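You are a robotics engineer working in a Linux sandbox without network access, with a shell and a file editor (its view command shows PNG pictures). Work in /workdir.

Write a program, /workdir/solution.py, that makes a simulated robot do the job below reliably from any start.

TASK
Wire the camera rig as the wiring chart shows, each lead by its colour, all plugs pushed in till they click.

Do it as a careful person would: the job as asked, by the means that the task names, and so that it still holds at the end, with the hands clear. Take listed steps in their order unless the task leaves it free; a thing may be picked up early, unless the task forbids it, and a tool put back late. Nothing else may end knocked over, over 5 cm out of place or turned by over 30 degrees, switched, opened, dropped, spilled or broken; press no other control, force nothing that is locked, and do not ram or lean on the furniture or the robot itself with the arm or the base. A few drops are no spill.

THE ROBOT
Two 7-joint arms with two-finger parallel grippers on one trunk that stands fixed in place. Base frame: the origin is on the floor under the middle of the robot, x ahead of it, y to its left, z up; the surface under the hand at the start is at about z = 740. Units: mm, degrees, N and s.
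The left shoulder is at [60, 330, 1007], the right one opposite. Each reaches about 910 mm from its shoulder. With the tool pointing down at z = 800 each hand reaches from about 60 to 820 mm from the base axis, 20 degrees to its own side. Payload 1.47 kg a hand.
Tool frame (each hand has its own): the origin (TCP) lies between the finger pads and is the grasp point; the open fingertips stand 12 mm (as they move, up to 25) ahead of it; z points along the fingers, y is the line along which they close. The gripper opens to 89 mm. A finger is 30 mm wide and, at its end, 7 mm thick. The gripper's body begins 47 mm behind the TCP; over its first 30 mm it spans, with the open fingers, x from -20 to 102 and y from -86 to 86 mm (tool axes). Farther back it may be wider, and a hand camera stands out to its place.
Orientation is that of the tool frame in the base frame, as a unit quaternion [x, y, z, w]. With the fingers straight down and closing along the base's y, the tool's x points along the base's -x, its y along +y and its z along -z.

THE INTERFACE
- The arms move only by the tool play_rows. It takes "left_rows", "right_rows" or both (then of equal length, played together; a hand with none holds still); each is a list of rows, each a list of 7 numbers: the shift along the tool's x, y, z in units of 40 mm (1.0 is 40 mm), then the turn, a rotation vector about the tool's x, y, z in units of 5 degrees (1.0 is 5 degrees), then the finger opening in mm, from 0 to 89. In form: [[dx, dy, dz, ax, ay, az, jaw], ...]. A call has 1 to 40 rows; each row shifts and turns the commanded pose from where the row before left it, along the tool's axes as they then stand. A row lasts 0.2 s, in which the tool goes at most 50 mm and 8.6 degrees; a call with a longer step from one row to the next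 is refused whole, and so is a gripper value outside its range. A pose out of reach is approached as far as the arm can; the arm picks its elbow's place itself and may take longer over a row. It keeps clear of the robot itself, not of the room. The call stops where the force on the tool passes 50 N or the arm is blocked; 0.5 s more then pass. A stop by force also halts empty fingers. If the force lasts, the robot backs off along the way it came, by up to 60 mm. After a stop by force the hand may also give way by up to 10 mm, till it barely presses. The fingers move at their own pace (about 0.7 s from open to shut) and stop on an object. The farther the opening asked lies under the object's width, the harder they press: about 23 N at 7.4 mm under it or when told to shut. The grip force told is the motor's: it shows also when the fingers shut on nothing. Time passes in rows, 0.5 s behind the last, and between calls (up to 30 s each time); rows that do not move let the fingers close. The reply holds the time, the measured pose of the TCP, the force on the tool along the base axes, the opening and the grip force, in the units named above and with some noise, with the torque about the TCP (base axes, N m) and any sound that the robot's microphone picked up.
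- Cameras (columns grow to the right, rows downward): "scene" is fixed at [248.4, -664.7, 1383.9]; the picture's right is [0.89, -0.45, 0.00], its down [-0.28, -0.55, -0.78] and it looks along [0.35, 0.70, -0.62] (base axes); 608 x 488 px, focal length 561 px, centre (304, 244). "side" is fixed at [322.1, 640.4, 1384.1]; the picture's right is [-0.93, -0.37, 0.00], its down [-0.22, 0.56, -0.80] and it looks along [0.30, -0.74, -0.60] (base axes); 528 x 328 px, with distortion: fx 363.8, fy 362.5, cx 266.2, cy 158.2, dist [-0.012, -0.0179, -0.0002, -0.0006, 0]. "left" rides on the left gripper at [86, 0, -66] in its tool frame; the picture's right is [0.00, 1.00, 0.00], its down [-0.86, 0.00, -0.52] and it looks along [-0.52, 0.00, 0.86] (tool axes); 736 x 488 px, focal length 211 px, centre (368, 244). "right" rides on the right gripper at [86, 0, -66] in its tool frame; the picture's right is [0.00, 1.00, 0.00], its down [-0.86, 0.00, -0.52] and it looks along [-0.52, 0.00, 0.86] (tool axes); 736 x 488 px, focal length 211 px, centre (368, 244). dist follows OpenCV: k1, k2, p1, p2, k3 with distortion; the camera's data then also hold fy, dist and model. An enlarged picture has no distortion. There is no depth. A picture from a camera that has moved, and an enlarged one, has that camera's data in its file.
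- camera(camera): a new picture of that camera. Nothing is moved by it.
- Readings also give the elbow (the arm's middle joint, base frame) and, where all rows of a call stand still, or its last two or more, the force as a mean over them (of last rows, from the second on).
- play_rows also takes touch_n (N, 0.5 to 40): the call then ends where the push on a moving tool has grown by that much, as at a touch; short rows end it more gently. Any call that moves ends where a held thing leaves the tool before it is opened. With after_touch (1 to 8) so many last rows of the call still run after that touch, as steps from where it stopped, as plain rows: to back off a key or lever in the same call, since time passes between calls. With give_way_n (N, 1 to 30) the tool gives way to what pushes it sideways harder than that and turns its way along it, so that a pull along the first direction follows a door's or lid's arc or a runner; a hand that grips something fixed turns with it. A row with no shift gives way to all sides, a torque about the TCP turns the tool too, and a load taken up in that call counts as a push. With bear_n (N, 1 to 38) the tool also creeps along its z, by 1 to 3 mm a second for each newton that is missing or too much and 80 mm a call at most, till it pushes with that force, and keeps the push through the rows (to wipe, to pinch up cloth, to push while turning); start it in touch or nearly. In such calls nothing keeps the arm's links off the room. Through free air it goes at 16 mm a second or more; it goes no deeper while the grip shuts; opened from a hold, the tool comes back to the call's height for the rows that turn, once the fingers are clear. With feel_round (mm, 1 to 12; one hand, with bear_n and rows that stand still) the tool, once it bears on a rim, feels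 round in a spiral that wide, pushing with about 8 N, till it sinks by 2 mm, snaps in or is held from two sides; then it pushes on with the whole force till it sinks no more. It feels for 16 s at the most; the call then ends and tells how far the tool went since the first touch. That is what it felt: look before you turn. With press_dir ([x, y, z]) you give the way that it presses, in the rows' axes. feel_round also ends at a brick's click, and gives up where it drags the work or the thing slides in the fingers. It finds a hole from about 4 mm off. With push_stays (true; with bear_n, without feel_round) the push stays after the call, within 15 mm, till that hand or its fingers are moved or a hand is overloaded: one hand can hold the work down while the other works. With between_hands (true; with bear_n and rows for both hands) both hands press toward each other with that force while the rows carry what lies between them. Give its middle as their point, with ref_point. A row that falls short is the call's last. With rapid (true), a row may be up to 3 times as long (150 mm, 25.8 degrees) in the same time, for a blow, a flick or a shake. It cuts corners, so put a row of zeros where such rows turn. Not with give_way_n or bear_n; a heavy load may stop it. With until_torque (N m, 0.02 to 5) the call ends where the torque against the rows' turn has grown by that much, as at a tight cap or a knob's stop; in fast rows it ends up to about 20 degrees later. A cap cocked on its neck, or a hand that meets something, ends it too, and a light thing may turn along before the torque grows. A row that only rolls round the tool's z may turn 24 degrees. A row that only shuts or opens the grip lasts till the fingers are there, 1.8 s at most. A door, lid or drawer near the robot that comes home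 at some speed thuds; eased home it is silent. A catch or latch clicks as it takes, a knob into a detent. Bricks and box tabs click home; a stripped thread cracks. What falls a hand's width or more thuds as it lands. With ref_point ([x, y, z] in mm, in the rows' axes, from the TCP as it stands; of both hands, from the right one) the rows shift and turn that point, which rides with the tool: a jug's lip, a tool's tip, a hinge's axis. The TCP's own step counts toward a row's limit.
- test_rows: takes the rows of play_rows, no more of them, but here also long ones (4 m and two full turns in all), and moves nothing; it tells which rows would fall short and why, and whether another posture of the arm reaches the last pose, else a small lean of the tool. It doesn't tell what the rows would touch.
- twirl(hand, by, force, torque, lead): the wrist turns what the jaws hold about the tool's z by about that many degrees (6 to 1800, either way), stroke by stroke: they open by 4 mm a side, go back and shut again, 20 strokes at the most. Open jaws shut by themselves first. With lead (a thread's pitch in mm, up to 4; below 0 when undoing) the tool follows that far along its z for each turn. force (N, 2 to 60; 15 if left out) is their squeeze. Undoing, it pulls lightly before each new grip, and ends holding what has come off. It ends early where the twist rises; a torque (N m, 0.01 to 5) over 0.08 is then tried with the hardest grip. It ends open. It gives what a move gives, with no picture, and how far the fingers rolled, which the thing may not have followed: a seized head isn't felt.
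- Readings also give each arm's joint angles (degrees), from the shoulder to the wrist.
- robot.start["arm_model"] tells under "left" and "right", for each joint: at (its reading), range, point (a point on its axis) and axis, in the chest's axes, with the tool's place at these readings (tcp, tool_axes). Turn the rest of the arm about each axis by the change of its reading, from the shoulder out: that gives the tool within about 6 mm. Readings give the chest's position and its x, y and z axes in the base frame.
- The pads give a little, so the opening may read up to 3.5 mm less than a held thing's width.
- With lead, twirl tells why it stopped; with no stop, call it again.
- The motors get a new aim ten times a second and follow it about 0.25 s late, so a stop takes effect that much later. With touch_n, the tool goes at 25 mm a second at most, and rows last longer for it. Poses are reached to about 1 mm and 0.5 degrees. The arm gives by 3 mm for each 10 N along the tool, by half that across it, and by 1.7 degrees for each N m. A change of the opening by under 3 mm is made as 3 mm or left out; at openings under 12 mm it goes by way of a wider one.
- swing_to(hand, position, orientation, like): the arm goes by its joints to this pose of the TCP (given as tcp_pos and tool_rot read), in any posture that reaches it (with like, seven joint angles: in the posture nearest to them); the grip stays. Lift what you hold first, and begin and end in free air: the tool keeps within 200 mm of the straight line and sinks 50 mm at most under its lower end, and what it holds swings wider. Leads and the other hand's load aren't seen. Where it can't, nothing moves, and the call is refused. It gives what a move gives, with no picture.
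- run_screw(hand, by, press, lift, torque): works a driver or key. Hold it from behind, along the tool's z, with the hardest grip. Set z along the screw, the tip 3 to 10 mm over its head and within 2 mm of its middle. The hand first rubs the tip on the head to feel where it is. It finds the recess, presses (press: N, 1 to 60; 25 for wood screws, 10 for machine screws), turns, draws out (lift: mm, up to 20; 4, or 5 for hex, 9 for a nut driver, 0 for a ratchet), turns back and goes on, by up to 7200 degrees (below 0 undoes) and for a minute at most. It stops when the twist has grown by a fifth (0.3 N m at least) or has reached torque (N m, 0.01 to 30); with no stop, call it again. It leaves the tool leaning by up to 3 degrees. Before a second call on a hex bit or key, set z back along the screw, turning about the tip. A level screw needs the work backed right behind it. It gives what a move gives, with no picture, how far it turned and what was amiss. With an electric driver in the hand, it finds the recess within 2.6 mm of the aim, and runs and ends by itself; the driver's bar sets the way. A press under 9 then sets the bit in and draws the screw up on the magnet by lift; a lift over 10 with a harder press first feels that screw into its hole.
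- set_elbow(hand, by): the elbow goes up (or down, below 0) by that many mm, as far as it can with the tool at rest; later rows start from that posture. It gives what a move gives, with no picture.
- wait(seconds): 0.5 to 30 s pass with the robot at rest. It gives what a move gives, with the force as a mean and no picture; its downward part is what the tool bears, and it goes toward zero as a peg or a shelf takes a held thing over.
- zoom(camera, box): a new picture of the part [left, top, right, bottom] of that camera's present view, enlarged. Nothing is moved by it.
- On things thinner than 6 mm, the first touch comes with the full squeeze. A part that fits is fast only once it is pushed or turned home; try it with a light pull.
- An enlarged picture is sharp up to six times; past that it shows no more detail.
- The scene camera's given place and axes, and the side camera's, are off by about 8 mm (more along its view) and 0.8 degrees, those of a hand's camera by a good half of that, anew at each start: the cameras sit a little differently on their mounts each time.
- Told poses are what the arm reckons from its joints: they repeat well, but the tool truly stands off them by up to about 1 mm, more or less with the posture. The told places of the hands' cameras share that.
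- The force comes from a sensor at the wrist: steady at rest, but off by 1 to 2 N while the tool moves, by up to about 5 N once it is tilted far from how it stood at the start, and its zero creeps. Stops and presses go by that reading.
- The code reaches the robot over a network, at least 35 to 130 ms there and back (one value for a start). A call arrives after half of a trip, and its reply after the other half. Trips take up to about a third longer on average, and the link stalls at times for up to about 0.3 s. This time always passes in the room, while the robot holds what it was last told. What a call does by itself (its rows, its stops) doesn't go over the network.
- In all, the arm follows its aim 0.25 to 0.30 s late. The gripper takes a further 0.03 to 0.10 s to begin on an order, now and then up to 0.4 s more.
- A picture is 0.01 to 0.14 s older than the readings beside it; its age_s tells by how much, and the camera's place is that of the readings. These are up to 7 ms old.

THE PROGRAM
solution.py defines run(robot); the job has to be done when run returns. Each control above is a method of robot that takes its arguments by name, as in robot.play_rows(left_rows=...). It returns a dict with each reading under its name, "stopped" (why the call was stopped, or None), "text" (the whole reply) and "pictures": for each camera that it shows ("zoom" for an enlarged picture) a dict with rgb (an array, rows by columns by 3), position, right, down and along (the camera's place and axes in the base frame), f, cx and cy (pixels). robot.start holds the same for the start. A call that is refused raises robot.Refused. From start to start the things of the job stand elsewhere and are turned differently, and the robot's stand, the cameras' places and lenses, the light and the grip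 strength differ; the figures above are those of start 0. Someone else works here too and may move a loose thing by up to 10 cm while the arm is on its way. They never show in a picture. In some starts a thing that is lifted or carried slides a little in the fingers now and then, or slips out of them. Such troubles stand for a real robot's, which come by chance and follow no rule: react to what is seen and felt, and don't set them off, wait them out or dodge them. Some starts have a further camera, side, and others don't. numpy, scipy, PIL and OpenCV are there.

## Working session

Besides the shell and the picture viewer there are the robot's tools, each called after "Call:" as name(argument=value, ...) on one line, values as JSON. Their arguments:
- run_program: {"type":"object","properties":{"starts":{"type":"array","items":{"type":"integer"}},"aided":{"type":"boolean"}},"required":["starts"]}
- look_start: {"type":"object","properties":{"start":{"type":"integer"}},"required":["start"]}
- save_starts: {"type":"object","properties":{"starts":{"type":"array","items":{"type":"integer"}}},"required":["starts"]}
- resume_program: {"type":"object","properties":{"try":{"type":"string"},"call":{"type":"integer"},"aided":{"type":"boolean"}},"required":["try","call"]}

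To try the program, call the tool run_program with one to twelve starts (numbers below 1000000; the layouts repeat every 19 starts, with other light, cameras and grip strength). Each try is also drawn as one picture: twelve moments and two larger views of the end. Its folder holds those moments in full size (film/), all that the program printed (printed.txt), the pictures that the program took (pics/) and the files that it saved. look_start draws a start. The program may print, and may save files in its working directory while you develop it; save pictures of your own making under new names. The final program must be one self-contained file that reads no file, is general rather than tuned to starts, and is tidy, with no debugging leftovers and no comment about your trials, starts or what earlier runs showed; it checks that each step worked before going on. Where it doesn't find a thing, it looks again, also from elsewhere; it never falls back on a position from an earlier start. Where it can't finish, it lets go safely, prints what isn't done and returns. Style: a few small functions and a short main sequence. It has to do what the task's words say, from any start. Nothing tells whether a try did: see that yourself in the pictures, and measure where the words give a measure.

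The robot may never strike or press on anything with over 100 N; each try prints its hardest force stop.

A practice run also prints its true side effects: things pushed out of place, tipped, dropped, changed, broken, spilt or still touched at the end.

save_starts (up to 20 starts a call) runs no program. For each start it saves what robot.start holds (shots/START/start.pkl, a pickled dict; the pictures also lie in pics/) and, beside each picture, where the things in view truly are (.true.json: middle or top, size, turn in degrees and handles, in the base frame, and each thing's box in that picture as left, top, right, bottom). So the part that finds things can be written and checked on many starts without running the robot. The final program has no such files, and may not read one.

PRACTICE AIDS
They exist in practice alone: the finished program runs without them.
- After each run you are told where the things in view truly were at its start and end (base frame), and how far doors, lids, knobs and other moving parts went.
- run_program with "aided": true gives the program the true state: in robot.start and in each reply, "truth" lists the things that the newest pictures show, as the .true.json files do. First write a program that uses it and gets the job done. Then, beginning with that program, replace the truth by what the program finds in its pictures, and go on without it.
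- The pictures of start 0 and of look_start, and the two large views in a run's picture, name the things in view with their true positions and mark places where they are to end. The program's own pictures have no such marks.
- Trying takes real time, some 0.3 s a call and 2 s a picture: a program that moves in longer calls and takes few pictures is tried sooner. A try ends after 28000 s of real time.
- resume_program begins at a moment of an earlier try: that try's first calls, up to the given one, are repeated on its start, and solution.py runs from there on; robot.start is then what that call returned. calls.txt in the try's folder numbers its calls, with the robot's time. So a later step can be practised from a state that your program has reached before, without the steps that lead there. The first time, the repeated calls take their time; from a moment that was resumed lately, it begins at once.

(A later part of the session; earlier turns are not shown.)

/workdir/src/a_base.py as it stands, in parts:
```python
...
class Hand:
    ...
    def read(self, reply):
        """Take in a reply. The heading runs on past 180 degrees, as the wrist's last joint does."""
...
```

```bash
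cd /workdir && for s in 0 2 4 5 6 7 8 9 10 11 12; do echo "--- $s"; grep -E "^c[0-9]+ (==|in hand|in\?|push|DONE)" runs/009_start$s/log.txt | awk '/==/{h=$3" "$4" "$5" "$6" "$NF; next} /in hand/{print h, "|", $0; next} {print "     ", $0}' | tr -s ' ' | cut -c1-150 | awk '/push 20 True/{ok=1} {print}' | grep -v DONE | paste -sd' ' | sed 's/ \(yellow\|green\|blue\|orange\) /\n\1 /g' | grep -E "False|in\? 0 2" | cut -c1-600; done
```

```text
--- 0
yellow (CAMERA A, SYNC) left | c67 in hand [ 17.9 -0. -19.5 -0. 2.3 -0. ] 0.03  c71 in? 0 0 [-12. 0.1 0.2 0. 0.6 0. ] [-0.4 0.2 0.3]  c73 in? 0 2 [-5.2 -0. 0.8 -0.1 0.6 -0.3] [-7.6 -0.3 0.9]  c74 push 20 True [ 2. -0.3 0. 0. 1.9 -0.3] [-0.8 -0.7 -0.1]
orange (TRIGGER, OUT 3) left | c356 in hand [ 16.9 0. -21.3 -0. -0.2 -0. ] 0.04  c360 in? 0 0 [-12.9 -0.1 -1.8 0.3 0.2 -0.2] [-1.1 -0.2 0.3]  c363 in? 0 2 [-4.8 -0.3 2.4 -0.1 0.2 -0. ] [-5.8 0.7 1.7]  c364 push 20 False [-0.3 -0.1 2.7 -0.2 0.8 0.1] [-5.6 0.4 1.4]  c365 push 30 True [-0.4 -0. 2.5 -0.3 0.4 0.1] [-4.8 0.2 0.7]
--- 2
blue (SWITCH, LAN 3) right | c376 in hand [ 18.8 -0. -20. 0. -1.2 0. ] 0.17  c380 in? 0 0 [-12.1 -0.1 -0.5 0.1 0.6 0. ] [0.1 0.4 0.3]  c383 in? 0 2 [-6.7 0.1 -0.3 -0.1 0.7 -0.1] [-7.7 -1.5 -1. ]  c384 push 20 True [-0.2 0. -0.1 -0.2 1. -0.2] [-3.5 -0.6 -0.8]
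--- 4
yellow (CAMERA A, SYNC) left | c120 in hand [ 19.3 0. -18.8 -0. 5.2 -0. ] 0.03  c127 in? 0 0 [-12.9 0.2 -0.9 0.1 0.2 0.1] [-0.5 -0.3 -0.3]  c133 in? 0 2 [-13.3 0.5 1.6 -0.2 0.1 -0.4] [-2.3 0.1 -0.2]  c137 in? 0 -2 [-9.7 2.6 -1.6 0.3 0.1 0.2] [ 0.1 1.6 -0.3]  c142 in? 2 0 [-7.3 2.5 -1.3 0.3 0.5 0.2] [ 2.5 -0.2 -1.4]  c143 push 20 False [-5.8 2.7 -1.1 -0.1 0.9 -0.1] [-3.7 0.4 0.8]  c144 push 30 False [ 0.3 2.6 -2.6 0.3 2. -0. ] [-28.3 0.6 6.5]
green (SWITCH, LAN 1) left | c310 in hand [ 20. 0. -19.4 0. 1.2 0. ] 0.10  c314 in? 0 0 [-14.8 -0.1 0.4 -0.2 0.4 -0.2] [-0.7 -0.4 0.2]  c316 in? 0 2 [-7.6 1.5 -1. 0.3 0.1 0.1] [ 1. 0.6 -2. ]  c317 push 20 True [-1.6 1.3 -0.5 0.2 0.5 0.5] [-0.4 2.3 -3.1]
green (CAMERA A, DATA) left | c343 in hand [ 19.9 0. -25.6 0. 1. -0. ] 0.02  c348 in? 0 0 [-15.7 0.5 -0.5 -0.2 0.6 -0.3] [-0.7 0. 0.4]  c353 in? 0 2 [-15.9 0.3 2. 0.2 0. 0. ] [-0.6 -0.2 -0.5]  c356 in? 0 -2 [-15.5 0.5 -2.4 -0.3 0.3 -0.2] [-0.6 -0.1 -0.4]  c361 in? 2 0 [-8. 2.1 -2.1 0.3 0.2 0. ] [ 0.5 -0.1 -3.4]  c362 push 20 True [-2.6 2.5 -1.8 0.4 0.8 -0.3] [-2.8 -0.2 -1.8]
blue (SWITCH, LAN 3) right | c418 in hand [ 17.7 -0. -19. 0. -6.5 -0. ] 0.22  c422 in? 0 0 [-7.1 0.1 -0.3 -0.1 0.7 -0. ] [-0.8 -0.1 -0.1]  c423 push 20 False [-5.3 0.1 -0.4 -0.4 0.5 -0.3] [-1.7 -0.7 -0.1]  c424 push 30 True [-1.1 0.2 -1.2 -0. 0.5 -0.3] [-5.5 -1.5 0.5]
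orange (TRIGGER, OUT 3) left | c472 in hand [ 19.1 0. -18. 0. 7.2 -0. ] 0.03  c477 in? 0 0 [-13.2 -0.3 -0.1 -0.1 0.3 0. ] [-1.4 -0.6 0.1]  c479 in? 0 2 [-13. 0.1 1.6 -0.1 0.2 0. ] [-1. -0.1 0. ]  c481 in? 0 -2 [-13.1 0.7 -1.9 0.1 0.3 0. ] [-1.1 -0.1 0.2]  c484 in? 2 0 [-9.3 2.8 -1.7 0.2 0.4 0.1] [-1. -0.3 -1.4]  c485 push 20 False [-6.3 2.4 -1.2 0.3 1.2 0.3] [-0.2 0.1 -3.5]  c486 push 30 False [ 2.3 2.4 -3.1 0.2 1.9 0.5] [-25.9 5.8 3.9]
--- 5
yellow (CAMERA A, SYNC) left | c67 in hand [ 18.2 -0. -21.4 -0. 3.9 -0. ] 0.04  c70 in? 0 0 [-11.6 0.9 -0.2 -0.3 0.5 0.1] [-0.2 -0.7 -0.2]  c76 in? 0 2 [-5.2 0.9 0.2 -0.1 0.5 -0.2] [-6.3 1. 0.2]  c77 push 20 True [ 2.1 0.9 -0.1 0. 1.1 -0.3] [-0.2 0. -3. ]
green (CAMERA A, DATA) left | c185 in hand [ 16.9 -0. -21.9 0. 3.5 0. ] 0.02  c189 in? 0 0 [-6.6 0.5 -0.9 0. 0.1 0. ] [-0.8 -0.3 -0.8]  c190 push 20 False [-5.2 0.1 -0.7 0.4 0.4 0.1] [-2.8 1.3 -0.5]  c191 push 30 True [ 1.8 0.5 -2.9 0. 2. 0.2] [-30.4 3.9 7.9]
orange (TRIGGER, OUT 3) right | c381 in hand [ 19.8 0. -18.9 -0. 4.8 -0. ] 0.03  c384 in? 0 0 [-5.6 1.1 -0.7 0.2 0.6 -0. ] [-0.2 1.9 -2.3]  c385 push 20 False [-5.1 1.1 -0.8 0.4 0.6 -0.2] [-0.6 1.8 -0.9]  c386 push 30 False [-0.5 1.6 -1.3 0. 1.6 -0.5] [ 2.3 1.3 -1.3]
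--- 6
yellow (TRIGGER, OUT 2) left | c95 in hand [ 16.6 0. -19.1 -0. 6. -0. ] 0.03  c99 in? 0 0 [-7.8 -0. -1.7 -0.1 0.1 -0.1] [ 5.5 -2. -5.1]  c100 push 20 False [-7.2 -0.1 -1.2 0.1 0.9 0.1] [ 0.6 -0.9 -2.7]  c101 push 30 False [-6.5 -0.3 -1.3 0.1 0.8 -0. ] [-1.8 -1.5 -1.5]
yellow (TRIGGER, OUT 2) left | c170 in hand [ 17. 0. -20.1 -0. 5.6 0. ] 0.03  c176 in? 0 0 [-9.7 -0.1 -1.2 -0. 0.4 -0.2] [ 0.1 -0.6 -2.9]  c179 in? 0 2 [-14.4 -0.4 2.1 -0.1 0.2 -0.1] [-0.6 0. -0.3]  c182 in? 0 -2 [-10.7 -0.3 -1.7 0.3 -0.2 -0.4] [-0.8 -0.6 -0.6]  c184 in? 2 0 [-11.5 0.5 -1.3 -0.7 0.3 0.1] [-0.7 -2.6 -2.7]  c187 in? -2 0 [-14.4 -2.3 -0.9 0.1 0.2 -0.4] [-0.6 0. -0.4]  c190 in? 0 4 [-14.4 0.2 3.9 0.1 0.4 0.2] [-1.4 0.1 0.1]  c192 in? 0 -4 [-14.5 -0.1 -4. 0.1 -0.1 -0. ] [-0.3 -0.2 -0.4]
yellow (TRIGGER, OUT 2) left | c221 in hand [ 17.6 0. -19. -0. 5.9 0. ] 0.03  c228 in? 0 0 [-9.4 -0.3 -1.4 0.3 0.5 -0.2] [ 0.1 -0.6 -2.7]  c231 in? 0 2 [-9.5 0.1 -1.4 -0.4 0.8 -0.1] [ 0.1 -0.3 -0.2]  c233 in? 0 -2 [-10.6 -0.4 -1.7 0.2 0.2 0.2] [ 0.1 -0.5 -0.4]  c236 in? 2 0 [-8.6 0.1 -1.2 -0.1 0.6 -0.1] [ 2.6 -2.3 -2.9]  c237 push 20 False [-6.9 -0.2 -1. -0. 1. -0.1] [-0.1 -2.8 -2.5]  c238 push 30 False [-6.1 0.1 -1.2 -0. 1.1 -0.5] [ 1.1 -2.9 -3.4]
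blue (SWITCH, LAN 3) right | c367 in hand [ 17. -0. -17.9 0. -8.2 0. ] 0.21  c374 in? 0 0 [-11.9 -0.1 1.7 -0.4 0.1 0.2] [-0.1 -0.1 1.5]  c377 in? 0 2 [-9.9 -0.1 1.6 0.1 0.2 -0.1] [-0.1 -0.5 -0.1]  c382 in? 0 -2 [-13.5 0.3 -1.8 -0.2 0.1 -0.2] [ 0. -0.2 -0.3]  c384 in? 2 0 [-13.7 2. -0.5 0.1 0.3 -0.1] [-1. -0.4 -0.1]  c386 in? -2 0 [-13.7 -2.4 -0.6 0.1 -0. 0. ] [-0.7 -0.2 -0.4]  c391 in? 0 4 [-10.2 -0.1 1.3 0.1 0.1 0.1] [ 1.2 0.3 -3.1]  c394 in? 0 -4 [-13.4 0.5 -4.7 -0.1 0.7 0. ] [-0.9 -0.3 0.2]
blue (SWITCH, LAN 3) right | c422 in hand [ 18.7 -0. -16.7 0. -7.1 0. ] 0.21  c425 in? 0 0 [-7.9 -0.2 0.9 0.3 -0. 0.1] [1.3 0.2 0.9]  c426 push 20 False [-7.4 -0. 0.6 0.3 -0.1 0. ] [-2.3 -0.8 2.3]  c427 push 30 True [ 0. -0. -2. -0. 0.3 0.2] [-4.4 -0.8 2. ]
orange (TRIGGER, OUT 3) left | c475 in hand [ 18.1 0. -18.2 -0. 3.7 -0. ] 0.04  c478 in? 0 0 [-16. -0.9 -0.5 -0.4 0.2 -0.1] [-1.9 0.4 0.2]  c481 in? 0 2 [-16. -0.1 1.6 -0.1 0.2 0.3] [-1.9 -0.4 -0.7]  c484 in? 0 -2 [-6.9 -1.4 -3.3 -0.5 0.3 0.3] [-0.2 -0.3 -0.9]  c485 push 20 True [-2.3 -1.4 -3.1 -0.1 0.3 0.1] [-1.2 -1.8 -0.8]
yellow (TRIGGER, OUT 2) left | c545 in hand [ 18.7 0. -17.4 -0. 7.9 0. ] 0.01  c549 in? 0 0 [-13.3 -0.1 0.2 -0.1 0.1 0. ] [-0.6 -0.2 -0.3]  c551 in? 0 2 [-5.3 -0.2 2.2 0.2 0.4 -0. ] [-9.2 0.5 2.2]  c552 push 20 True [ 0.4 -0.4 1.7 0.1 0.2 -0. ] [-2.7 -1.3 -0.2]
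--- 7
green (SWITCH, LAN 1) right | c145 in hand [ 18.1 0. -22.8 -0. 0.3 0. ] 0.09  c149 in? 0 0 [-11. -0.4 0.4 -0.4 0.4 0.2] [-0.4 0.1 -0.3]  c152 in? 0 2 [-11.6 0.8 1.8 -0.3 0.4 0.3] [-1.2 -0.3 -0.6]  c155 in? 0 -2 [-11.9 0.3 -3.1 -0.2 0.2 -0. ] [-1. -0.5 -0.8]  c159 in? 2 0 [-11.6 1. -0.3 0.1 0.4 0.1] [-0.9 -0.3 -0.4]  c161 in? -2 0 [-11.1 -1.5 -0.1 0.1 0.2 -0.2] [-1. 0.3 -0.5]  c166 in? 0 4 [-11.6 -0.2 3.1 0.3 0.4 0. ] [-1.1 -0.3 -0.2]  c170 in? 0 -4 [-11.8 0.3 -4.5 0.2 0.3 0. ] [-0.9 0.2 -0.4]
green (SWITCH, LAN 1) right | c201 in hand [ 17.6 0. -22.9 -0. 10.2 -0. ] 0.06  c206 in? 0 0 [-12.2 0.1 -2.1 0.2 0.1 -0.1] [-0.9 -0.1 -2.2]  c209 in? 0 2 [-13.6 0.3 1.6 0.2 0.2 0.1] [-1.5 0.2 -1.5]  c212 in? 0 -2 [-11.8 0.6 -1.1 -0.3 0.3 -0.2] [-1.1 0. -0.2]  c216 in? 2 0 [-14.1 2.3 0.3 0.3 0.1 -0.3] [-0.1 0. 0. ]  c218 in? -2 0 [-14.1 -1.6 -0.2 -0.3 0.5 0. ] [-1. 0.2 -0.1]  c222 in? 0 4 [-14. 1.4 3.2 -0.1 0.6 -0.3] [-1.5 -0.1 0.1]  c226 in? 0 -4 [-13.3 -0.1 -3.3 0.1 0.1 -0. ] [-1.5 -0.3 0.5]
blue (CAMERA B, DATA) right | c337 in hand [ 17.4 0. -23.2 0. -7.3 0. ] 0.22  c340 in? 0 0 [-11.5 0.1 0.5 -0. 0.5 0.4] [-0.9 0.3 -0.1]  c342 in? 0 2 [-8.4 -0. 2.8 -0.2 -0. -0.2] [-0.4 0.2 -0.5]  c343 push 20 False [-6.8 -0. 2.6 -0.1 0.4 0. ] [-2.3 0.8 1. ]  c344 push 30 False [-5.3 0.2 2.5 -0.1 1.7 0.1] [-4.8 1.4 2.9]
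blue (SWITCH, LAN 3) right | c420 in hand [ 17.7 0. -16.7 0. -16.3 0. ] 0.15  c424 in? 0 0 [-10.6 -0.1 0. -0.2 0.7 0. ] [-1.3 -0.1 0.1]  c426 in? 0 2 [-9.3 0.5 2.6 -0.2 -0.3 -0.1] [-1.1 0.5 1.9]  c427 push 20 False [-7.1 0.3 4. -0.2 0.3 0. ] [-5.9 -0.2 3.3]  c428 push 30 False [-4.4 0.3 2.5 -0.3 1.2 -0. ] [-25. -4.3 6. ]
blue (SWITCH, LAN 3) right | c455 in hand [ 17.9 0. -18.5 0. -6. -0. ] 0.22  c458 in? 0 0 [-10.7 0.4 1.4 0.2 0.3 -0.2] [-2.3 0.3 1.7]  c461 in? 0 2 [-6.4 0.1 1.2 -0.2 0. 0. ] [-1.7 0.4 -0.2]  c462 push 20 False [-6.1 0. 1.3 -0.1 0.4 -0.1] [-4.3 0.2 0.8]  c463 push 30 True [ 0.8 0.3 -0.6 -0.2 0.2 0.2] [-4.8 0.3 -1.2]
orange (CAMERA B, SYNC) right | c518 in hand [ 19. 0. -18. 0. 4.8 0. ] 0.02  c521 in? 0 0 [-7.7 0.3 0.4 -0.3 0.1 0.2] [ 2.3 0.5 -1.5]  c522 push 20 False [-5.6 0.3 0.6 -0.3 0.6 0.2] [ 0.2 0.7 -0.9]  c523 push 30 False [-2. 0.2 -0.2 -0.4 1.1 0.4] [ 0. 0.6 -0.4]
--- 8
orange (TRIGGER, OUT 3) left | c390 in hand [ 18.3 0. -18.6 -0. 6.7 -0. ] 0.02  c393 in? 0 0 [-8.6 0.4 -0.5 0.2 0.3 -0. ] [-0.1 -0.4 -1.2]  c394 push 20 False [-6.6 0.1 -0.3 0.3 0.5 -0.3] [ 1.6 -0.5 -1.2]  c395 push 30 False [-5.3 0.4 -0.1 -0.1 1.1 -0.2] [-1.7 -0.2 -0.4]
--- 9
yellow (CAMERA A, SYNC) left | c89 in hand [ 25.7 0. -17.3 0. 9.6 0. ] 0.10  c92 in? 0 0 [-6.6 0.1 -0.5 0.2 0.5 0.2] [-8.5 0.6 3.4]  c93 push 20 False [-0.9 -0.2 -5.1 0.2 1.6 0.3] [-1.6 0.4 -0.1]  c94 push 30 False [ 2.6 0.1 -10.4 0.2 2.7 0.3] [-22.3 0.8 2.9]
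green (SWITCH, LAN 1) right | c136 in hand [ 16.5 0. -23.4 0. 4.9 0. ] 0.20  c141 in? 0 0 [-11.5 -0.1 -1.5 -0. 0.6 0.2] [-0.4 -0.2 -2.8]  c144 in? 0 2 [-10.6 -0. -0.5 -0. 1. -0.2] [-0.7 -0.2 -0.6]  c148 in? 0 -2 [-11.5 0.2 -1.5 -0. -0.1 -0. ] [-0.2 -0.6 1.6]  c151 in? 2 0 [-13.2 3.3 0.2 0.1 0.3 -0. ] [-0.2 0.1 -0.5]  c154 in? -2 0 [-12.9 -1.2 -1. 0.2 0.3 -0.2] [-0.6 0.5 -0.5]  c158 in? 0 4 [-13.3 1. 3.2 0. 0.4 -0.5] [-0.1 0. -0.3]  c163 in? 0 -4 [-12.2 0.5 -2.7 0.1 0.4 -0. ] [-1.6 -0.4 1.4]
green (CAMERA A, DATA) left | c191 in hand [ 16.2 0. -20.3 0. 6.9 -0. ] 0.03  c195 in? 0 0 [-6.9 0.1 -1. -0.2 -0. -0.1] [-1. 0.4 -0.3]  c196 push 20 False [-5.6 -0.1 -0.7 -0. 0.3 -0.1] [-2.1 0.9 -0.5]  c197 push 30 True [ 0.3 -0. -2.3 -0. 0.9 -0.2] [-0.5 0.2 -3. ]
green (SWITCH, LAN 1) right | c231 in hand [ 16.5 0. -19.9 0. -3.4 0. ] 0.19  c238 in? 0 0 [-11.2 -0.2 -1.1 0.2 0.1 -0.1] [-0.1 0.2 -0.2]  c240 in? 0 2 [-12.6 0.4 2.1 0.2 0.1 0.1] [-0.9 0. 0.4]  c243 in? 0 -2 [-5.6 0.2 -1.5 0.1 0.2 -0.2] [-7.6 -1.4 3. ]  c244 push 20 True [ 0.9 0.4 -1.1 -0. 0.7 -0.2] [-3.6 -0.5 2.5]
blue (SWITCH, LAN 3) right | c316 in hand [ 16.1 0. -21.9 0. -9.9 0. ] 0.26  c321 in? 0 0 [-7.7 0.1 -0.9 0.1 0.4 -0.1] [ 0.4 0.7 -0.7]  c322 push 20 False [-7. -0.1 -1. -0. 0.5 0.1] [ 0.7 0.7 -1.6]  c323 push 30 False [-3.5 -0.2 -1.3 -0.1 0.4 0.4] [-3.9 -0.3 0.1]
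orange (TRIGGER, OUT 3) left | c381 in hand [ 19.4 0. -18. 0. 8.7 0. ] 0.09  c384 in? 0 0 [-9.3 0.1 -1.4 -0.2 0.3 0. ] [-0.7 -0.1 -1.5]  c385 push 20 False [-7.1 -0.1 -1.1 -0. 0.4 -0.2] [-0.5 0.4 -1.4]  c386 push 30 False [-4.4 -0. -2.3 0.1 1. -0.3] [ 2.4 -0.7 -3.2]
orange (TRIGGER, OUT 3) left | c414 in hand [ 20.6 0. -17.6 0. 10.9 0. ] 0.09  c417 in? 0 0 [-8.9 0.3 0.3 0.1 0.3 -0.1] [-0.1 0. -0.1]  c418 push 20 False [-7.4 -0. -0.2 0.3 0.4 -0.1] [-1.4 0.6 -0.2]  c419 push 30 False [ 0.4 -0.4 -3.2 0.5 1.7 0.4] [-28.9 6.5 5.2]
orange (TRIGGER, OUT 3) left | c493 in hand [ 19.1 0. -18.5 0. 6.7 0. ] 0.06  c499 in? 0 0 [-8.9 -0.2 -1.5 0.3 0.2 0.3] [-0.5 0.2 -1.2]  c500 push 20 False [-6.4 -0.2 -1.5 0.4 0.6 -0. ] [ 0.5 0.1 -1.8]  c501 push 30 False [-5.4 -0. -1.8 0.2 0.6 -0.1] [ 1.4 0.1 -2.5]
--- 10
blue (CAMERA B, DATA) right | c182 in hand [ 18.2 0. -18.7 0. -8.9 -0. ] 0.22  c185 in? 0 0 [-10.1 0.3 -0. 0.2 0.5 -0.1] [-0.1 -0.1 -0.4]  c188 in? 0 2 [-8.3 0. 1.9 -0.4 0.5 -0. ] [-1.1 0.3 -0.7]  c189 push 20 False [-6.2 0.1 1.6 -0.4 0.6 -0.1] [-1.2 0.3 -0.4]  c190 push 30 False [-1.1 0.2 -0.9 -0.3 1.7 -0. ] [-1.4 -0.1 -1.2]
--- 11
yellow (TRIGGER, OUT 2) left | c95 in hand [ 18.1 0. -23.8 -0. 5.6 0. ] 0.03  c98 in? 0 0 [-9.2 -0.7 -0.8 -0.1 0.2 0.1] [ 0.7 -0.7 -0.6]  c99 push 20 False [-6. -0.5 -0.4 -0.1 0.6 0.1] [ 2.2 -1.9 -0.9]  c100 push 30 False [-5.1 -0.9 -0.3 -0.1 0.8 -0. ] [-3.2 -0.9 2.1]
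orange (CAMERA B, SYNC) right | c342 in hand [ 19.5 0. -17. 0. 4.4 -0. ] 0.03  c345 in? 0 0 [-8. 0.4 0.5 -0.2 0.1 0.3] [ 0.1 -0.3 1.1]  c346 push 20 False [-5.5 0.7 0.2 -0. 0.5 -0. ] [-3.1 0.5 3. ]  c347 push 30 False [-0.1 0.6 -1.8 0.1 2.6 -0.3] [0.8 0.5 1.9]
yellow (TRIGGER, OUT 2) left | c435 in hand [ 18.2 0. -17.7 0. 2.3 -0. ] 0.04  c442 in? 0 0 [-12.1 -0.6 -0. -0.1 0.3 0.1] [-0.9 0. 0. ]  c447 in? 0 2 [-5.3 -0.9 1.2 -0.1 0.6 0. ] [-5.9 -0.1 0.1]  c448 push 20 True [ 1.2 -0.8 0.7 -0.2 0.8 0.2] [-2.8 -1.1 -0.4]
--- 12
yellow (CAMERA A, SYNC) left | c66 in hand [ 19.6 -0. -20.4 -0. 4.9 -0. ] 0.02  c69 in? 0 0 [-8.5 0.4 -1.4 -0.1 0.4 0.1] [-0.2 0.1 -0.5]  c70 push 20 False [-5.6 0.6 -1.4 -0.1 0.5 -0.3] [-0.4 0.2 -0.7]  c71 push 30 False [-0.7 0.5 -2.6 -0.1 1.9 0. ] [ 0.3 0. -0.5]
yellow (TRIGGER, OUT 2) left | c98 in hand [ 20.7 -0. -19.8 -0. 3.4 0. ] 0.02  c101 in? 0 0 [-5.9 0.2 -0.8 0.2 0.4 0.3] [ 1.2 -0.5 -0.4]  c102 push 20 False [-4.9 0.1 -0.7 0.4 0.5 0.1] [ 0.3 0. -0.9]  c103 push 30 False [-1.4 0.2 -1.4 0. 1.1 0.1] [ 0.7 -0.1 -1.1]
orange (TRIGGER, OUT 3) left | c305 in hand [ 20.5 -0. -19. -0. 4.8 0. ] 0.02  c308 in? 0 0 [-7. 0.2 -0. 0. 0.6 0.1] [ 0.6 -0.6 -0.5]  c309 push 20 False [-5. 0.2 0.2 0.2 0.8 -0.1] [-0.3 -0.3 -0.5]  c310 push 30 False [-2.6 -0.1 -0.4 0.4 1.3 -0. ] [ 0.5 -0.6 -0.5]
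```

```bash
cd /workdir && cat > dev/tab.py <<'E'
import re,sys,glob
for d in sys.argv[1:]:
    L=open(d+'/log.txt').read().split('\n')
    for i,l in enumerate(L):
        if ' in hand ' in l:
            num=lambda s:[float(x) for x in re.findall(r'-?\d+\.?\d*',s)]
            seen=num(l.split('in hand')[1])
            held=[num(x.split('held')[1]) for x in L[:i] if re.match(r'c\d+ held',x)][-1]
            head=[x for x in L[:i] if ' == ' in x][-1]
            t=L[i-1]; m=re.search(r'hd (\S+) tilt (\S+) local \[(.*)\]',t)
            res=[]
            for x in L[i+1:]:
                if 'overview' in x: break
                if ' in? ' in x: res.append('i%.0f'%num(x.split('[')[1])[0])
                if ' push ' in x: res.append('P' if 'True' in x else 'p')
            used = 'SEEN' if (abs(seen[0]-held[0])>=2 or abs(seen[2]-held[2])>=2 or abs(seen[4]-held[4])>=4.5) else 'held'
            print(d[-3:].strip('rt'), t.split()[0], head.split()[2][:4], head.split()[-1][0], 'held %.1f %.1f %.1f'%(held[0],held[2],held[4]), '| seen %.1f %.1f %.1f u%.2f'%(seen[0],seen[2],seen[4],seen[6]), '| true', m and (m[3].split(), m[1], m[2]), used, ' '.join(res))
E
python3 dev/tab.py runs/009_start* | tr -d "'(),[]" | sort -k3,3 -s
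```

```text
0 v047 blue r held 18.5 -18.4 -0.2 | seen 17.2 -18.3 0.0 u0.03 | true 6. -0.5 -19.5 0.0 90 held i-6 P
0 v051 blue r held 18.2 -18.9 -0.1 | seen 17.9 -18.9 0.8 u0.03 | true 6.9 0.2 -19.2 1.0 90 held i-6 P
10 v033 blue r held 17.8 -19.6 -0.4 | seen 18.2 -18.7 -8.9 u0.22 | true 5.7 -0.6 -19.4 1.0 90 SEEN i-10 i-8 p p
11 v044 blue r held 17.6 -19.2 -0.1 | seen 17.0 -19.5 -1.1 u0.21 | true 6.3 0. -19.5 0.0 90 held i-6 P
11 v050 blue r held 18.4 -19.2 -0.2 | seen 17.3 -19.3 -0.6 u0.18 | true 6.4 -0.1 -19.4 0.0 90 held i-6 P
12 v035 blue r held 17.4 -17.1 0.0 | seen 16.0 -19.6 0.5 u0.03 | true 5.2 -0.4 -17.3 1.0 90 SEEN i-7 P
12 v041 blue r held 18.0 -24.1 0.1 | seen 16.4 -26.5 0.6 u0.15 | true 6.2 -0.6 -23.6 0.0 90 SEEN 
12 v045 blue r held 17.5 -17.1 0.1 | seen 16.1 -19.6 0.0 u0.16 | true 5.2 -0.8 -17.6 1.0 90 SEEN i-7 P
2 v054 blue r held 17.7 -18.5 -0.2 | seen 19.0 -19.1 -2.3 u0.23 | true 7.4 -0.5 -19.3 0.0 90 held i-6 P
2 v058 blue r held 18.7 -19.6 0.0 | seen 18.8 -20.0 -1.2 u0.17 | true 6.7 -0.1 -20. 0.0 90 held i-12 i-7 P
3 v060 blue r held 17.8 -19.3 -0.1 | seen 16.7 -20.8 -0.5 u0.05 | true 6.7 0.3 -18.9 1.0 90 held i-6 P
3 v064 blue r held 18.4 -18.3 -0.1 | seen 18.9 -18.4 -6.1 u0.22 | true 7.4 0.5 -17.7 1.0 90 SEEN i-6 p p
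4 v058 blue r held 18.0 -23.7 -0.0 | seen 16.9 -25.6 -3.3 u0.14 | true 6. -1.3 -23.4 0.0 92 held i-6 P
4 v062 blue r held 17.6 -18.8 -0.2 | seen 17.7 -19.0 -6.5 u0.22 | true 5.6 -1.1 -18. 0.0 94 SEEN i-7 p P
5 v035 blue r held 17.9 -24.2 -0.0 | seen 20.0 -25.2 -0.6 u0.20 | true 8.3 -0.5 -24.4 0.0 90 SEEN i-6 P
5 v041 blue r held 17.2 -24.1 0.2 | seen 13.7 -26.7 1.7 u0.03 | true 4. -0.2 -23.7 0.0 90 SEEN 
5 v047 blue r held 17.9 -20.2 0.0 | seen 17.1 -21.4 1.2 u0.05 | true 5.6 -0.7 -19.9 0.0 90 held i-5 P
6 v051 blue r held 17.1 -18.6 0.0 | seen 15.3 -17.7 -0.0 u0.06 | true 5. -0.5 -18.4 0.0 90 held i-7 P
6 v055 blue r held 17.3 -19.6 0.0 | seen 17.0 -17.9 -8.2 u0.21 | true 5.7 -1.4 -20.2 1.0 90 SEEN i-12 i-10 i-14 i-14 i-14 i-10 i-13
6 v059 blue r held 18.6 -18.7 0.2 | seen 18.7 -16.7 -7.1 u0.21 | true 7.4 -0.8 -18.7 1.0 90 SEEN i-8 p P
7 v046 blue r held 18.2 -24.7 0.1 | seen 17.4 -23.2 -7.3 u0.22 | true 6.1 -0.3 -25. 1.0 90 SEEN i-12 i-8 p p
7 v053 blue r held 17.6 -23.0 7.7 | seen 15.9 -23.4 7.2 u0.15 | true 5.9 -0.4 -21.7 0.0 90 held i-6 P
7 v057 blue r held 17.4 -18.5 0.2 | seen 17.7 -16.7 -16.3 u0.15 | true 4.8 0.3 -18.3 0.0 90 SEEN i-11 i-9 p p
7 v061 blue r held 18.1 -19.4 -0.2 | seen 17.9 -18.5 -6.0 u0.22 | true 6.5 0.2 -19.8 0.0 90 SEEN i-11 i-6 p P
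8 v047 blue r held 19.1 -19.4 -0.1 | seen 17.4 -21.0 1.1 u0.02 | true 6.2 1.2 -19.3 0.0 90 held i-6 P
8 v051 blue r held 18.0 -19.5 0.1 | seen 16.9 -20.4 0.7 u0.04 | true 5.7 0.2 -19.9 1.0 90 held i-6 P
9 v044 blue r held 18.3 -19.0 -0.2 | seen 17.4 -20.1 -2.4 u0.27 | true 7.5 -0.5 -18.6 1.0 90 held i-6 P
9 v048 blue r held 18.1 -19.1 -0.1 | seen 16.1 -21.9 -9.9 u0.26 | true 6.7 0.6 -21.7 0.0 98 SEEN i-8 p p
9 v052 blue r held 18.5 -19.2 0.3 | seen 18.2 -20.3 -4.0 u0.26 | true 7.5 -0.2 -19.4 0.0 90 held i-6 P
0 v033 gree r held 18.6 -18.7 0.0 | seen 17.4 -18.1 -0.3 u0.03 | true 5.9 -0.2 -18.6 0.0 90 held i-6 P
0 v037 gree l held 17.9 -18.5 -0.1 | seen 14.7 -19.4 3.2 u0.03 | true 4.9 0.1 -18.7 0.0 87 SEEN 
0 v041 gree l held 18.9 -18.6 -0.1 | seen 17.6 -19.0 9.6 u0.01 | true 7. 0.4 -17.3 1.0 78 SEEN i-6 P
10 v025 gree r held 17.7 -19.4 0.0 | seen 16.9 -19.6 -1.1 u0.13 | true 6.1 0.4 -19.8 1.0 90 held i-6 P
10 v029 gree l held 18.0 -18.8 -0.2 | seen 15.3 -20.5 0.1 u0.06 | true 5.1 -1.2 -19.2 0.0 90 SEEN i-7 P
11 v034 gree r held 18.0 -23.7 -0.1 | seen 17.7 -24.4 -0.4 u0.07 | true 7. -0.1 -23.7 0.0 90 held i-6 P
11 v038 gree l held 18.3 -19.4 0.1 | seen 16.0 -21.1 0.5 u0.03 | true 6.8 0.2 -19.4 1.0 90 SEEN i-7 P
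12 v027 gree r held 19.1 -18.8 0.0 | seen 18.4 -20.4 0.4 u0.06 | true 7.3 -0.8 -18.3 1.0 90 held i-7 P
12 v031 gree l held 18.4 -20.0 0.3 | seen 18.2 -22.0 0.5 u0.10 | true 6.5 0.5 -19.8 0.0 90 SEEN i-6 P
2 v046 gree r held 17.7 -24.6 8.0 | seen 18.0 -23.7 7.0 u0.03 | true 6.2 -0.4 -21.9 1.0 90 held i-6 P
2 v050 gree l held 18.8 -18.6 -0.0 | seen 16.0 -20.8 3.1 u0.02 | true 5.3 -0.5 -18.3 0.0 89 SEEN i-6 P
3 v045 gree l held 18.5 -22.3 0.3 | seen 18.4 -21.6 -1.2 u0.18 | true 7.1 0.2 -21.2 0.0 91 held i-10 i-10 i-11 i-10 i-12 i-10 i-12
3 v049 gree l held 17.8 -24.1 0.1 | seen 16.9 -25.3 1.3 u0.10 | true 6.2 -0.2 -22.7 0.0 89 held i-9 p P
3 v056 gree l held 18.2 -19.1 -0.2 | seen 16.9 -21.1 10.6 u0.01 | true 6.5 0.1 -16.9 1.0 78 SEEN i-6 P
4 v050 gree l held 17.6 -18.7 0.0 | seen 20.0 -19.4 1.2 u0.10 | true 8.1 0.8 -19. 0.0 90 SEEN i-15 i-8 P
4 v054 gree l held 18.3 -24.2 -0.4 | seen 19.9 -25.6 1.0 u0.02 | true 8. -0.2 -24.1 0.0 91 held i-16 i-16 i-16 i-8 P
5 v025 gree r held 18.5 -19.2 0.0 | seen 17.9 -19.3 0.2 u0.04 | true 6.1 -0.1 -18.8 0.0 90 held i-5 P
5 v031 gree l held 18.0 -20.1 0.3 | seen 16.9 -21.9 3.5 u0.02 | true 6.2 0.4 -19.1 0.0 88 held i-7 p P
6 v041 gree r held 18.2 -23.5 8.0 | seen 16.0 -22.2 7.9 u0.01 | true 6.3 -0.7 -21.9 1.0 90 SEEN i-7 P
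6 v080 gree l held 18.7 -20.4 -0.0 | seen 18.5 -19.4 -0.4 u0.05 | true 7.6 0.2 -20.9 0.0 89 held i-6 P
7 v028 gree r held 18.3 -24.5 -0.1 | seen 18.1 -22.8 0.3 u0.09 | true 5.9 0.6 -24.7 0.0 89 held i-11 i-12 i-12 i-12 i-11 i-12 i-12
7 v032 gree r held 17.4 -24.0 0.1 | seen 17.6 -22.9 10.2 u0.06 | true 7.1 0.1 -22.9 0.0 90 SEEN i-12 i-14 i-12 i-14 i-14 i-14 i-13
7 v038 gree l held 18.1 -18.7 -0.2 | seen 15.1 -21.7 10.6 u0.01 | true 5.4 -0.6 -17.2 0.0 81 SEEN i-7 P
7 v042 gree r held 18.3 -18.5 -0.3 | seen 16.6 -18.1 -1.3 u0.15 | true 5.6 0.6 -19. 1.0 90 held i-6 P
8 v039 gree l held 17.8 -19.3 0.2 | seen 17.0 -19.5 0.8 u0.03 | true 6.1 -1.1 -18.6 0.0 90 held i-6 P
8 v043 gree l held 17.8 -19.2 0.0 | seen 16.1 -20.9 6.5 u0.01 | true 6.2 -0.6 -18.3 0.0 85 SEEN i-6 P
9 v028 gree r held 17.8 -22.4 0.0 | seen 16.5 -23.4 4.9 u0.20 | true 6.6 -0. -22.2 0.0 90 SEEN i-12 i-11 i-12 i-13 i-13 i-13 i-12
9 v032 gree l held 17.7 -19.5 0.1 | seen 16.2 -20.3 6.9 u0.03 | true 4.6 -0.6 -17.8 0.0 81 SEEN i-7 p P
9 v038 gree r held 18.0 -19.1 0.2 | seen 16.5 -19.9 -3.4 u0.19 | true 6.8 -0.1 -18.9 0.0 92 held i-11 i-13 i-6 P
0 v055 oran l held 18.6 -23.6 -0.0 | seen 16.9 -21.3 -0.2 u0.04 | true 5.5 0.5 -24.1 -1.0 91 SEEN i-13 i-5 p P
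0 v059 oran r held 17.8 -19.6 0.0 | seen 17.7 -17.8 1.7 u0.04 | true 6.1 0.1 -19.9 0.0 90 held i-5 P
10 v041 oran l held 17.5 -19.4 -0.1 | seen 18.5 -19.1 4.2 u0.04 | true 6.9 -0.3 -19.2 -1.0 90 held i-6 P
10 v047 oran r held 17.5 -19.3 -0.1 | seen 17.5 -18.7 2.9 u0.04 | true 5.4 -0.2 -19.8 0.0 90 held i-5 P
11 v057 oran r held 18.5 -18.5 -0.1 | seen 19.5 -17.0 4.4 u0.03 | true 7.1 -0. -19.1 0.0 90 SEEN i-8 p p
11 v061 oran r held 18.8 -19.4 -0.1 | seen 21.1 -15.8 8.0 u0.18 | true 7.4 -0.3 -18.2 7.0 79 SEEN 
11 v077 oran r held 17.9 -19.5 -0.2 | seen 23.8 -18.7 5.7 u0.20 | true 9.5 -0.3 -20. -1.0 90 SEEN 
11 v087 oran r held 18.2 -19.5 0.2 | seen 19.9 -17.3 6.3 u0.17 | true 7.1 -0.5 -18.8 -178.0 90 SEEN 
12 v049 oran l held 18.3 -20.5 0.0 | seen 20.5 -19.0 4.8 u0.02 | true 6.9 0.7 -20.2 0.0 90 SEEN i-7 p p
12 v053 oran l held 17.7 -21.5 -0.3 | seen 20.7 -20.0 6.5 u0.10 | true 7.1 0.5 -20.4 0.0 90 SEEN 
2 v076 oran l held 17.7 -19.4 0.3 | seen 18.8 -17.9 2.8 u0.04 | true 6.5 0.2 -18.6 0.0 91 held i-5 P
2 v080 oran r held 18.2 -20.0 -0.2 | seen 18.1 -19.4 0.9 u0.04 | true 6.3 -0. -20. 0.0 91 held i-6 P
3 v078 oran l held 17.7 -19.7 -0.2 | seen 17.6 -18.1 2.9 u0.04 | true 5.3 0.2 -18.5 0.0 90 held i-4 P
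4 v068 oran l held 17.9 -18.9 0.1 | seen 19.1 -18.0 7.2 u0.03 | true 5.2 0.5 -19.2 0.0 90 SEEN i-13 i-13 i-13 i-9 p p
5 v056 oran r held 18.5 -19.1 0.0 | seen 19.8 -18.9 4.8 u0.03 | true 6.6 -0.6 -18.4 -1.0 90 SEEN i-6 p p
6 v066 oran l held 17.8 -18.0 -0.0 | seen 18.1 -18.2 3.7 u0.04 | true 9.4 0.7 -15.9 0.0 90 held i-16 i-16 i-7 P
6 v070 oran r held 17.9 -18.6 0.1 | seen 17.9 -17.5 4.4 u0.04 | true 7. -0.1 -19. 0.0 90 held i-6 P
7 v065 oran l held 18.5 -20.2 -0.0 | seen 19.1 -20.4 4.1 u0.03 | true 7.5 -0.9 -18.8 0.0 90 held i-6 P
7 v069 oran r held 18.9 -19.3 0.1 | seen 19.0 -18.0 4.8 u0.02 | true 6.8 0.3 -19.9 0.0 90 SEEN i-8 p p
8 v061 oran l held 17.7 -19.3 0.4 | seen 18.3 -18.6 6.7 u0.02 | true 6.6 -1.3 -18.9 0.0 90 SEEN i-9 p p
8 v065 oran l held 17.5 -19.9 0.3 | seen 18.1 -19.0 4.5 u0.09 | true 6.1 -1.3 -18.8 -1.0 90 held 
8 v076 oran l held 18.2 -19.0 0.0 | seen 18.9 -18.6 3.9 u0.11 | true 7.4 -0.6 -18.1 -1.0 90 held 
8 v084 oran l held 18.5 -20.3 -0.0 | seen 18.9 -18.9 2.9 u0.09 | true 7.1 -0.5 -19.4 0.0 91 held 
8 v088 oran l held 18.2 -19.1 0.1 | seen 19.3 -17.7 3.7 u0.09 | true 6.7 0.5 -18.2 0.0 90 held 
9 v056 oran l held 17.4 -19.1 0.2 | seen 19.4 -18.0 8.7 u0.09 | true 5.8 -0.4 -19. 0.0 91 SEEN i-9 p p
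9 v060 oran l held 18.0 -19.1 0.1 | seen 20.6 -17.6 10.9 u0.09 | true 6.6 -0.6 -18.5 -1.0 87 SEEN i-9 p p
9 v069 oran l held 18.0 -18.7 0.1 | seen 19.1 -18.5 6.7 u0.06 | true 6.1 -0.2 -18.5 0.0 90 SEEN i-9 p p
9 v076 oran l held 18.7 -19.1 0.0 | seen 19.4 -18.4 3.6 u0.04 | true 7.1 0. -19.6 -1.0 90 held i-6 P
9 v098 oran r held 18.0 -18.9 0.1 | seen 17.7 -18.7 3.5 u0.04 | true 7. 0.3 -18.3 0.0 91 held i-5 P
0 v017 yell l held 18.4 -19.6 -0.1 | seen 17.9 -19.5 2.3 u0.03 | true 7.1 0.5 -20.4 0.0 90 held i-12 i-5 P
0 v021 yell l held 17.6 -19.6 -0.1 | seen 16.8 -20.2 3.0 u0.04 | true 6.6 0.5 -20.5 0.0 90 held i-5 P
10 v017 yell l held 18.0 -23.5 0.1 | seen 18.8 -23.5 4.0 u0.03 | true 7.4 -0.7 -23.6 0.0 90 held i-6 P
10 v021 yell l held 18.3 -23.6 7.6 | seen 19.2 -23.3 10.3 u0.03 | true 7.5 -0.5 -22.4 -1.0 90 held i-6 P
11 v017 yell l held 17.4 -18.8 0.3 | seen 16.4 -19.3 3.4 u0.03 | true 5.7 -0.4 -18.4 0.0 90 held i-5 P
11 v021 yell l held 18.0 -23.6 -0.1 | seen 18.1 -23.8 5.6 u0.03 | true 7.5 -0.2 -24. 0.0 90 SEEN i-9 p p
11 v069 yell l held 18.0 -18.6 -0.3 | seen 18.2 -17.7 2.3 u0.04 | true 7. -0.1 -18.8 0.0 90 held i-12 i-5 P
12 v017 yell l held 18.3 -20.7 0.2 | seen 19.6 -20.4 4.9 u0.02 | true 6.2 0.8 -19.9 -1.0 90 SEEN i-8 p p
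12 v021 yell l held 18.7 -20.4 0.1 | seen 20.7 -19.8 3.4 u0.02 | true 7. 0.9 -20.3 179.0 91 SEEN i-6 p p
2 v034 yell l held 17.3 -19.0 0.0 | seen 18.3 -18.2 3.2 u0.04 | true 6.2 -0.3 -18.4 0.0 91 held i-5 P
2 v070 yell l held 17.2 -19.4 0.1 | seen 18.7 -18.6 2.2 u0.05 | true 6.2 -0. -19.6 0.0 92 held i-6 P
3 v023 yell l held 18.2 -20.8 0.4 | seen 17.9 -19.9 3.9 u0.02 | true 5.6 0.3 -18.9 0.0 90 held i-5 P
3 v027 yell l held 17.5 -19.3 0.2 | seen 17.5 -18.6 6.4 u0.03 | true 5.2 -0.1 -18.6 0.0 90 SEEN i-8 p p
3 v034 yell l held 18.1 -22.7 8.1 | seen 17.5 -20.7 10.0 u0.02 | true 6.2 0.7 -19.9 -3.0 80 SEEN i-12 i-12 i-12 i-12 i-12 i-8 p p
3 v041 yell l held 17.3 -23.5 8.1 | seen 17.3 -20.9 10.0 u0.02 | true 5.7 0.2 -20.2 -3.0 80 SEEN i-12 i-13 i-13 i-12 i-12 i-8 p P
4 v026 yell l held 17.6 -19.5 0.1 | seen 19.3 -18.8 5.2 u0.03 | true 4.9 0.3 -20. 0.0 90 SEEN i-13 i-13 i-10 i-7 p p
4 v034 yell l held 17.5 -18.8 -0.1 | seen 17.6 -18.4 4.0 u0.04 | true 4.4 -0.1 -19. -1.0 91 held i-6 P
5 v017 yell l held 17.8 -22.2 0.1 | seen 18.2 -21.4 3.9 u0.04 | true 5.2 1. -21.6 0.0 90 held i-12 i-5 P
5 v021 yell l held 18.2 -19.5 -0.1 | seen 18.5 -19.7 3.8 u0.03 | true 6.1 0.4 -19.9 -1.0 90 held i-5 P
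6 v017 yell l held 18.0 -19.0 0.0 | seen 18.1 -17.9 3.8 u0.04 | true 6.7 0.6 -19.1 0.0 90 held i-6 P
6 v021 yell l held 17.7 -19.5 0.3 | seen 16.6 -19.1 6.0 u0.03 | true 6.6 0.3 -20.4 0.0 90 SEEN i-8 p p
6 v031 yell l held 17.5 -20.7 -0.0 | seen 17.0 -20.1 5.6 u0.03 | true 6.4 0.6 -21.8 0.0 90 SEEN i-10 i-14 i-11 i-12 i-14 i-14 i-14
6 v035 yell l held 17.8 -20.0 0.0 | seen 17.6 -19.0 5.9 u0.03 | true 7. -0.1 -20.2 -1.0 90 SEEN i-9 i-10 i-11 i-9 p p
6 v074 yell l held 18.5 -19.8 -0.1 | seen 18.7 -17.4 7.9 u0.01 | true 8.3 0.3 -19. -3.0 80 SEEN i-13 i-5 P
7 v020 yell l held 17.7 -19.6 0.2 | seen 18.3 -19.7 3.5 u0.03 | true 6.5 -0.8 -18.5 0.0 90 held i-6 P
7 v024 yell l held 17.8 -19.0 0.0 | seen 17.9 -20.0 3.5 u0.04 | true 6.3 -1.5 -17.9 0.0 90 held i-6 P
8 v020 yell l held 17.7 -20.7 -0.2 | seen 17.2 -19.7 3.8 u0.02 | true 6.1 -1.2 -19. 0.0 90 held i-6 P
8 v024 yell l held 18.3 -19.0 0.1 | seen 18.1 -19.0 3.6 u0.02 | true 6.6 -0.5 -19. 0.0 90 held i-5 P
9 v020 yell l held 17.8 -19.8 0.0 | seen 25.7 -17.3 9.6 u0.10 | true 6.7 0. -19. 0.0 90 SEEN i-7 p p
```

```bash
cd /workdir && cat dev/mont.py dev/off.py; R=runs/009_start; python3 dev/mont.py v/m.png 3 0.62 ${R}7/v028.pkl ${R}7/v032.pkl ${R}9/v028.pkl ${R}3/v045.pkl ${R}0/v041.pkl ${R}10/v033.pkl ${R}12/v017.pkl ${R}9/v020.pkl ${R}6/v066.pkl
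```

```text
import sys,pickle,cv2,numpy as np
# usage: mont.py out cols scale files...
out,cols,sc=sys.argv[1],int(sys.argv[2]),float(sys.argv[3]); ims=[]
for f in sys.argv[4:]:
    if f.endswith('.pkl'):
        d=pickle.load(open(f,'rb'))
        im=(list(d['rep']['pictures'].values())[0]['rgb'] if 'rep' in d else cv2.imdecode(d['png'],1))[:,:,::-1].copy()
    else: im=cv2.imread(f)
    im=cv2.resize(im,None,fx=sc,fy=sc,interpolation=cv2.INTER_AREA if sc<1 else cv2.INTER_CUBIC)
    cv2.putText(im,f.split('/')[-1][:-4],(4,14),0,0.45,(0,255,255),1); ims.append(im)
h=max(i.shape[0] for i in ims); w=max(i.shape[1] for i in ims)
W=np.zeros((h*((len(ims)+cols-1)//cols),w*cols,3),np.uint8)
for k,i in enumerate(ims): W[k//cols*h:k//cols*h+i.shape[0],k%cols*w:k%cols*w+i.shape[1]]=i
cv2.imwrite(out,W)
import pickle,glob,sys,os
sys.path.insert(0,'/workdir')
_src=''.join(open(f).read() for f in sorted(glob.glob('/workdir/src/*.py')))
exec(compile(_src,'src','exec'))
np.set_printoptions(precision=2,suppress=True,linewidth=200)
def load(f,mount=None):
    d=pickle.load(open(f,'rb'))
    p=dict(d['picture']); p['rgb']=cv2.imdecode(d['png'],1)
    v=View(p,d['mount'] if mount is None else mount,d['white']); v.d=d
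    return v
DBG=0
```

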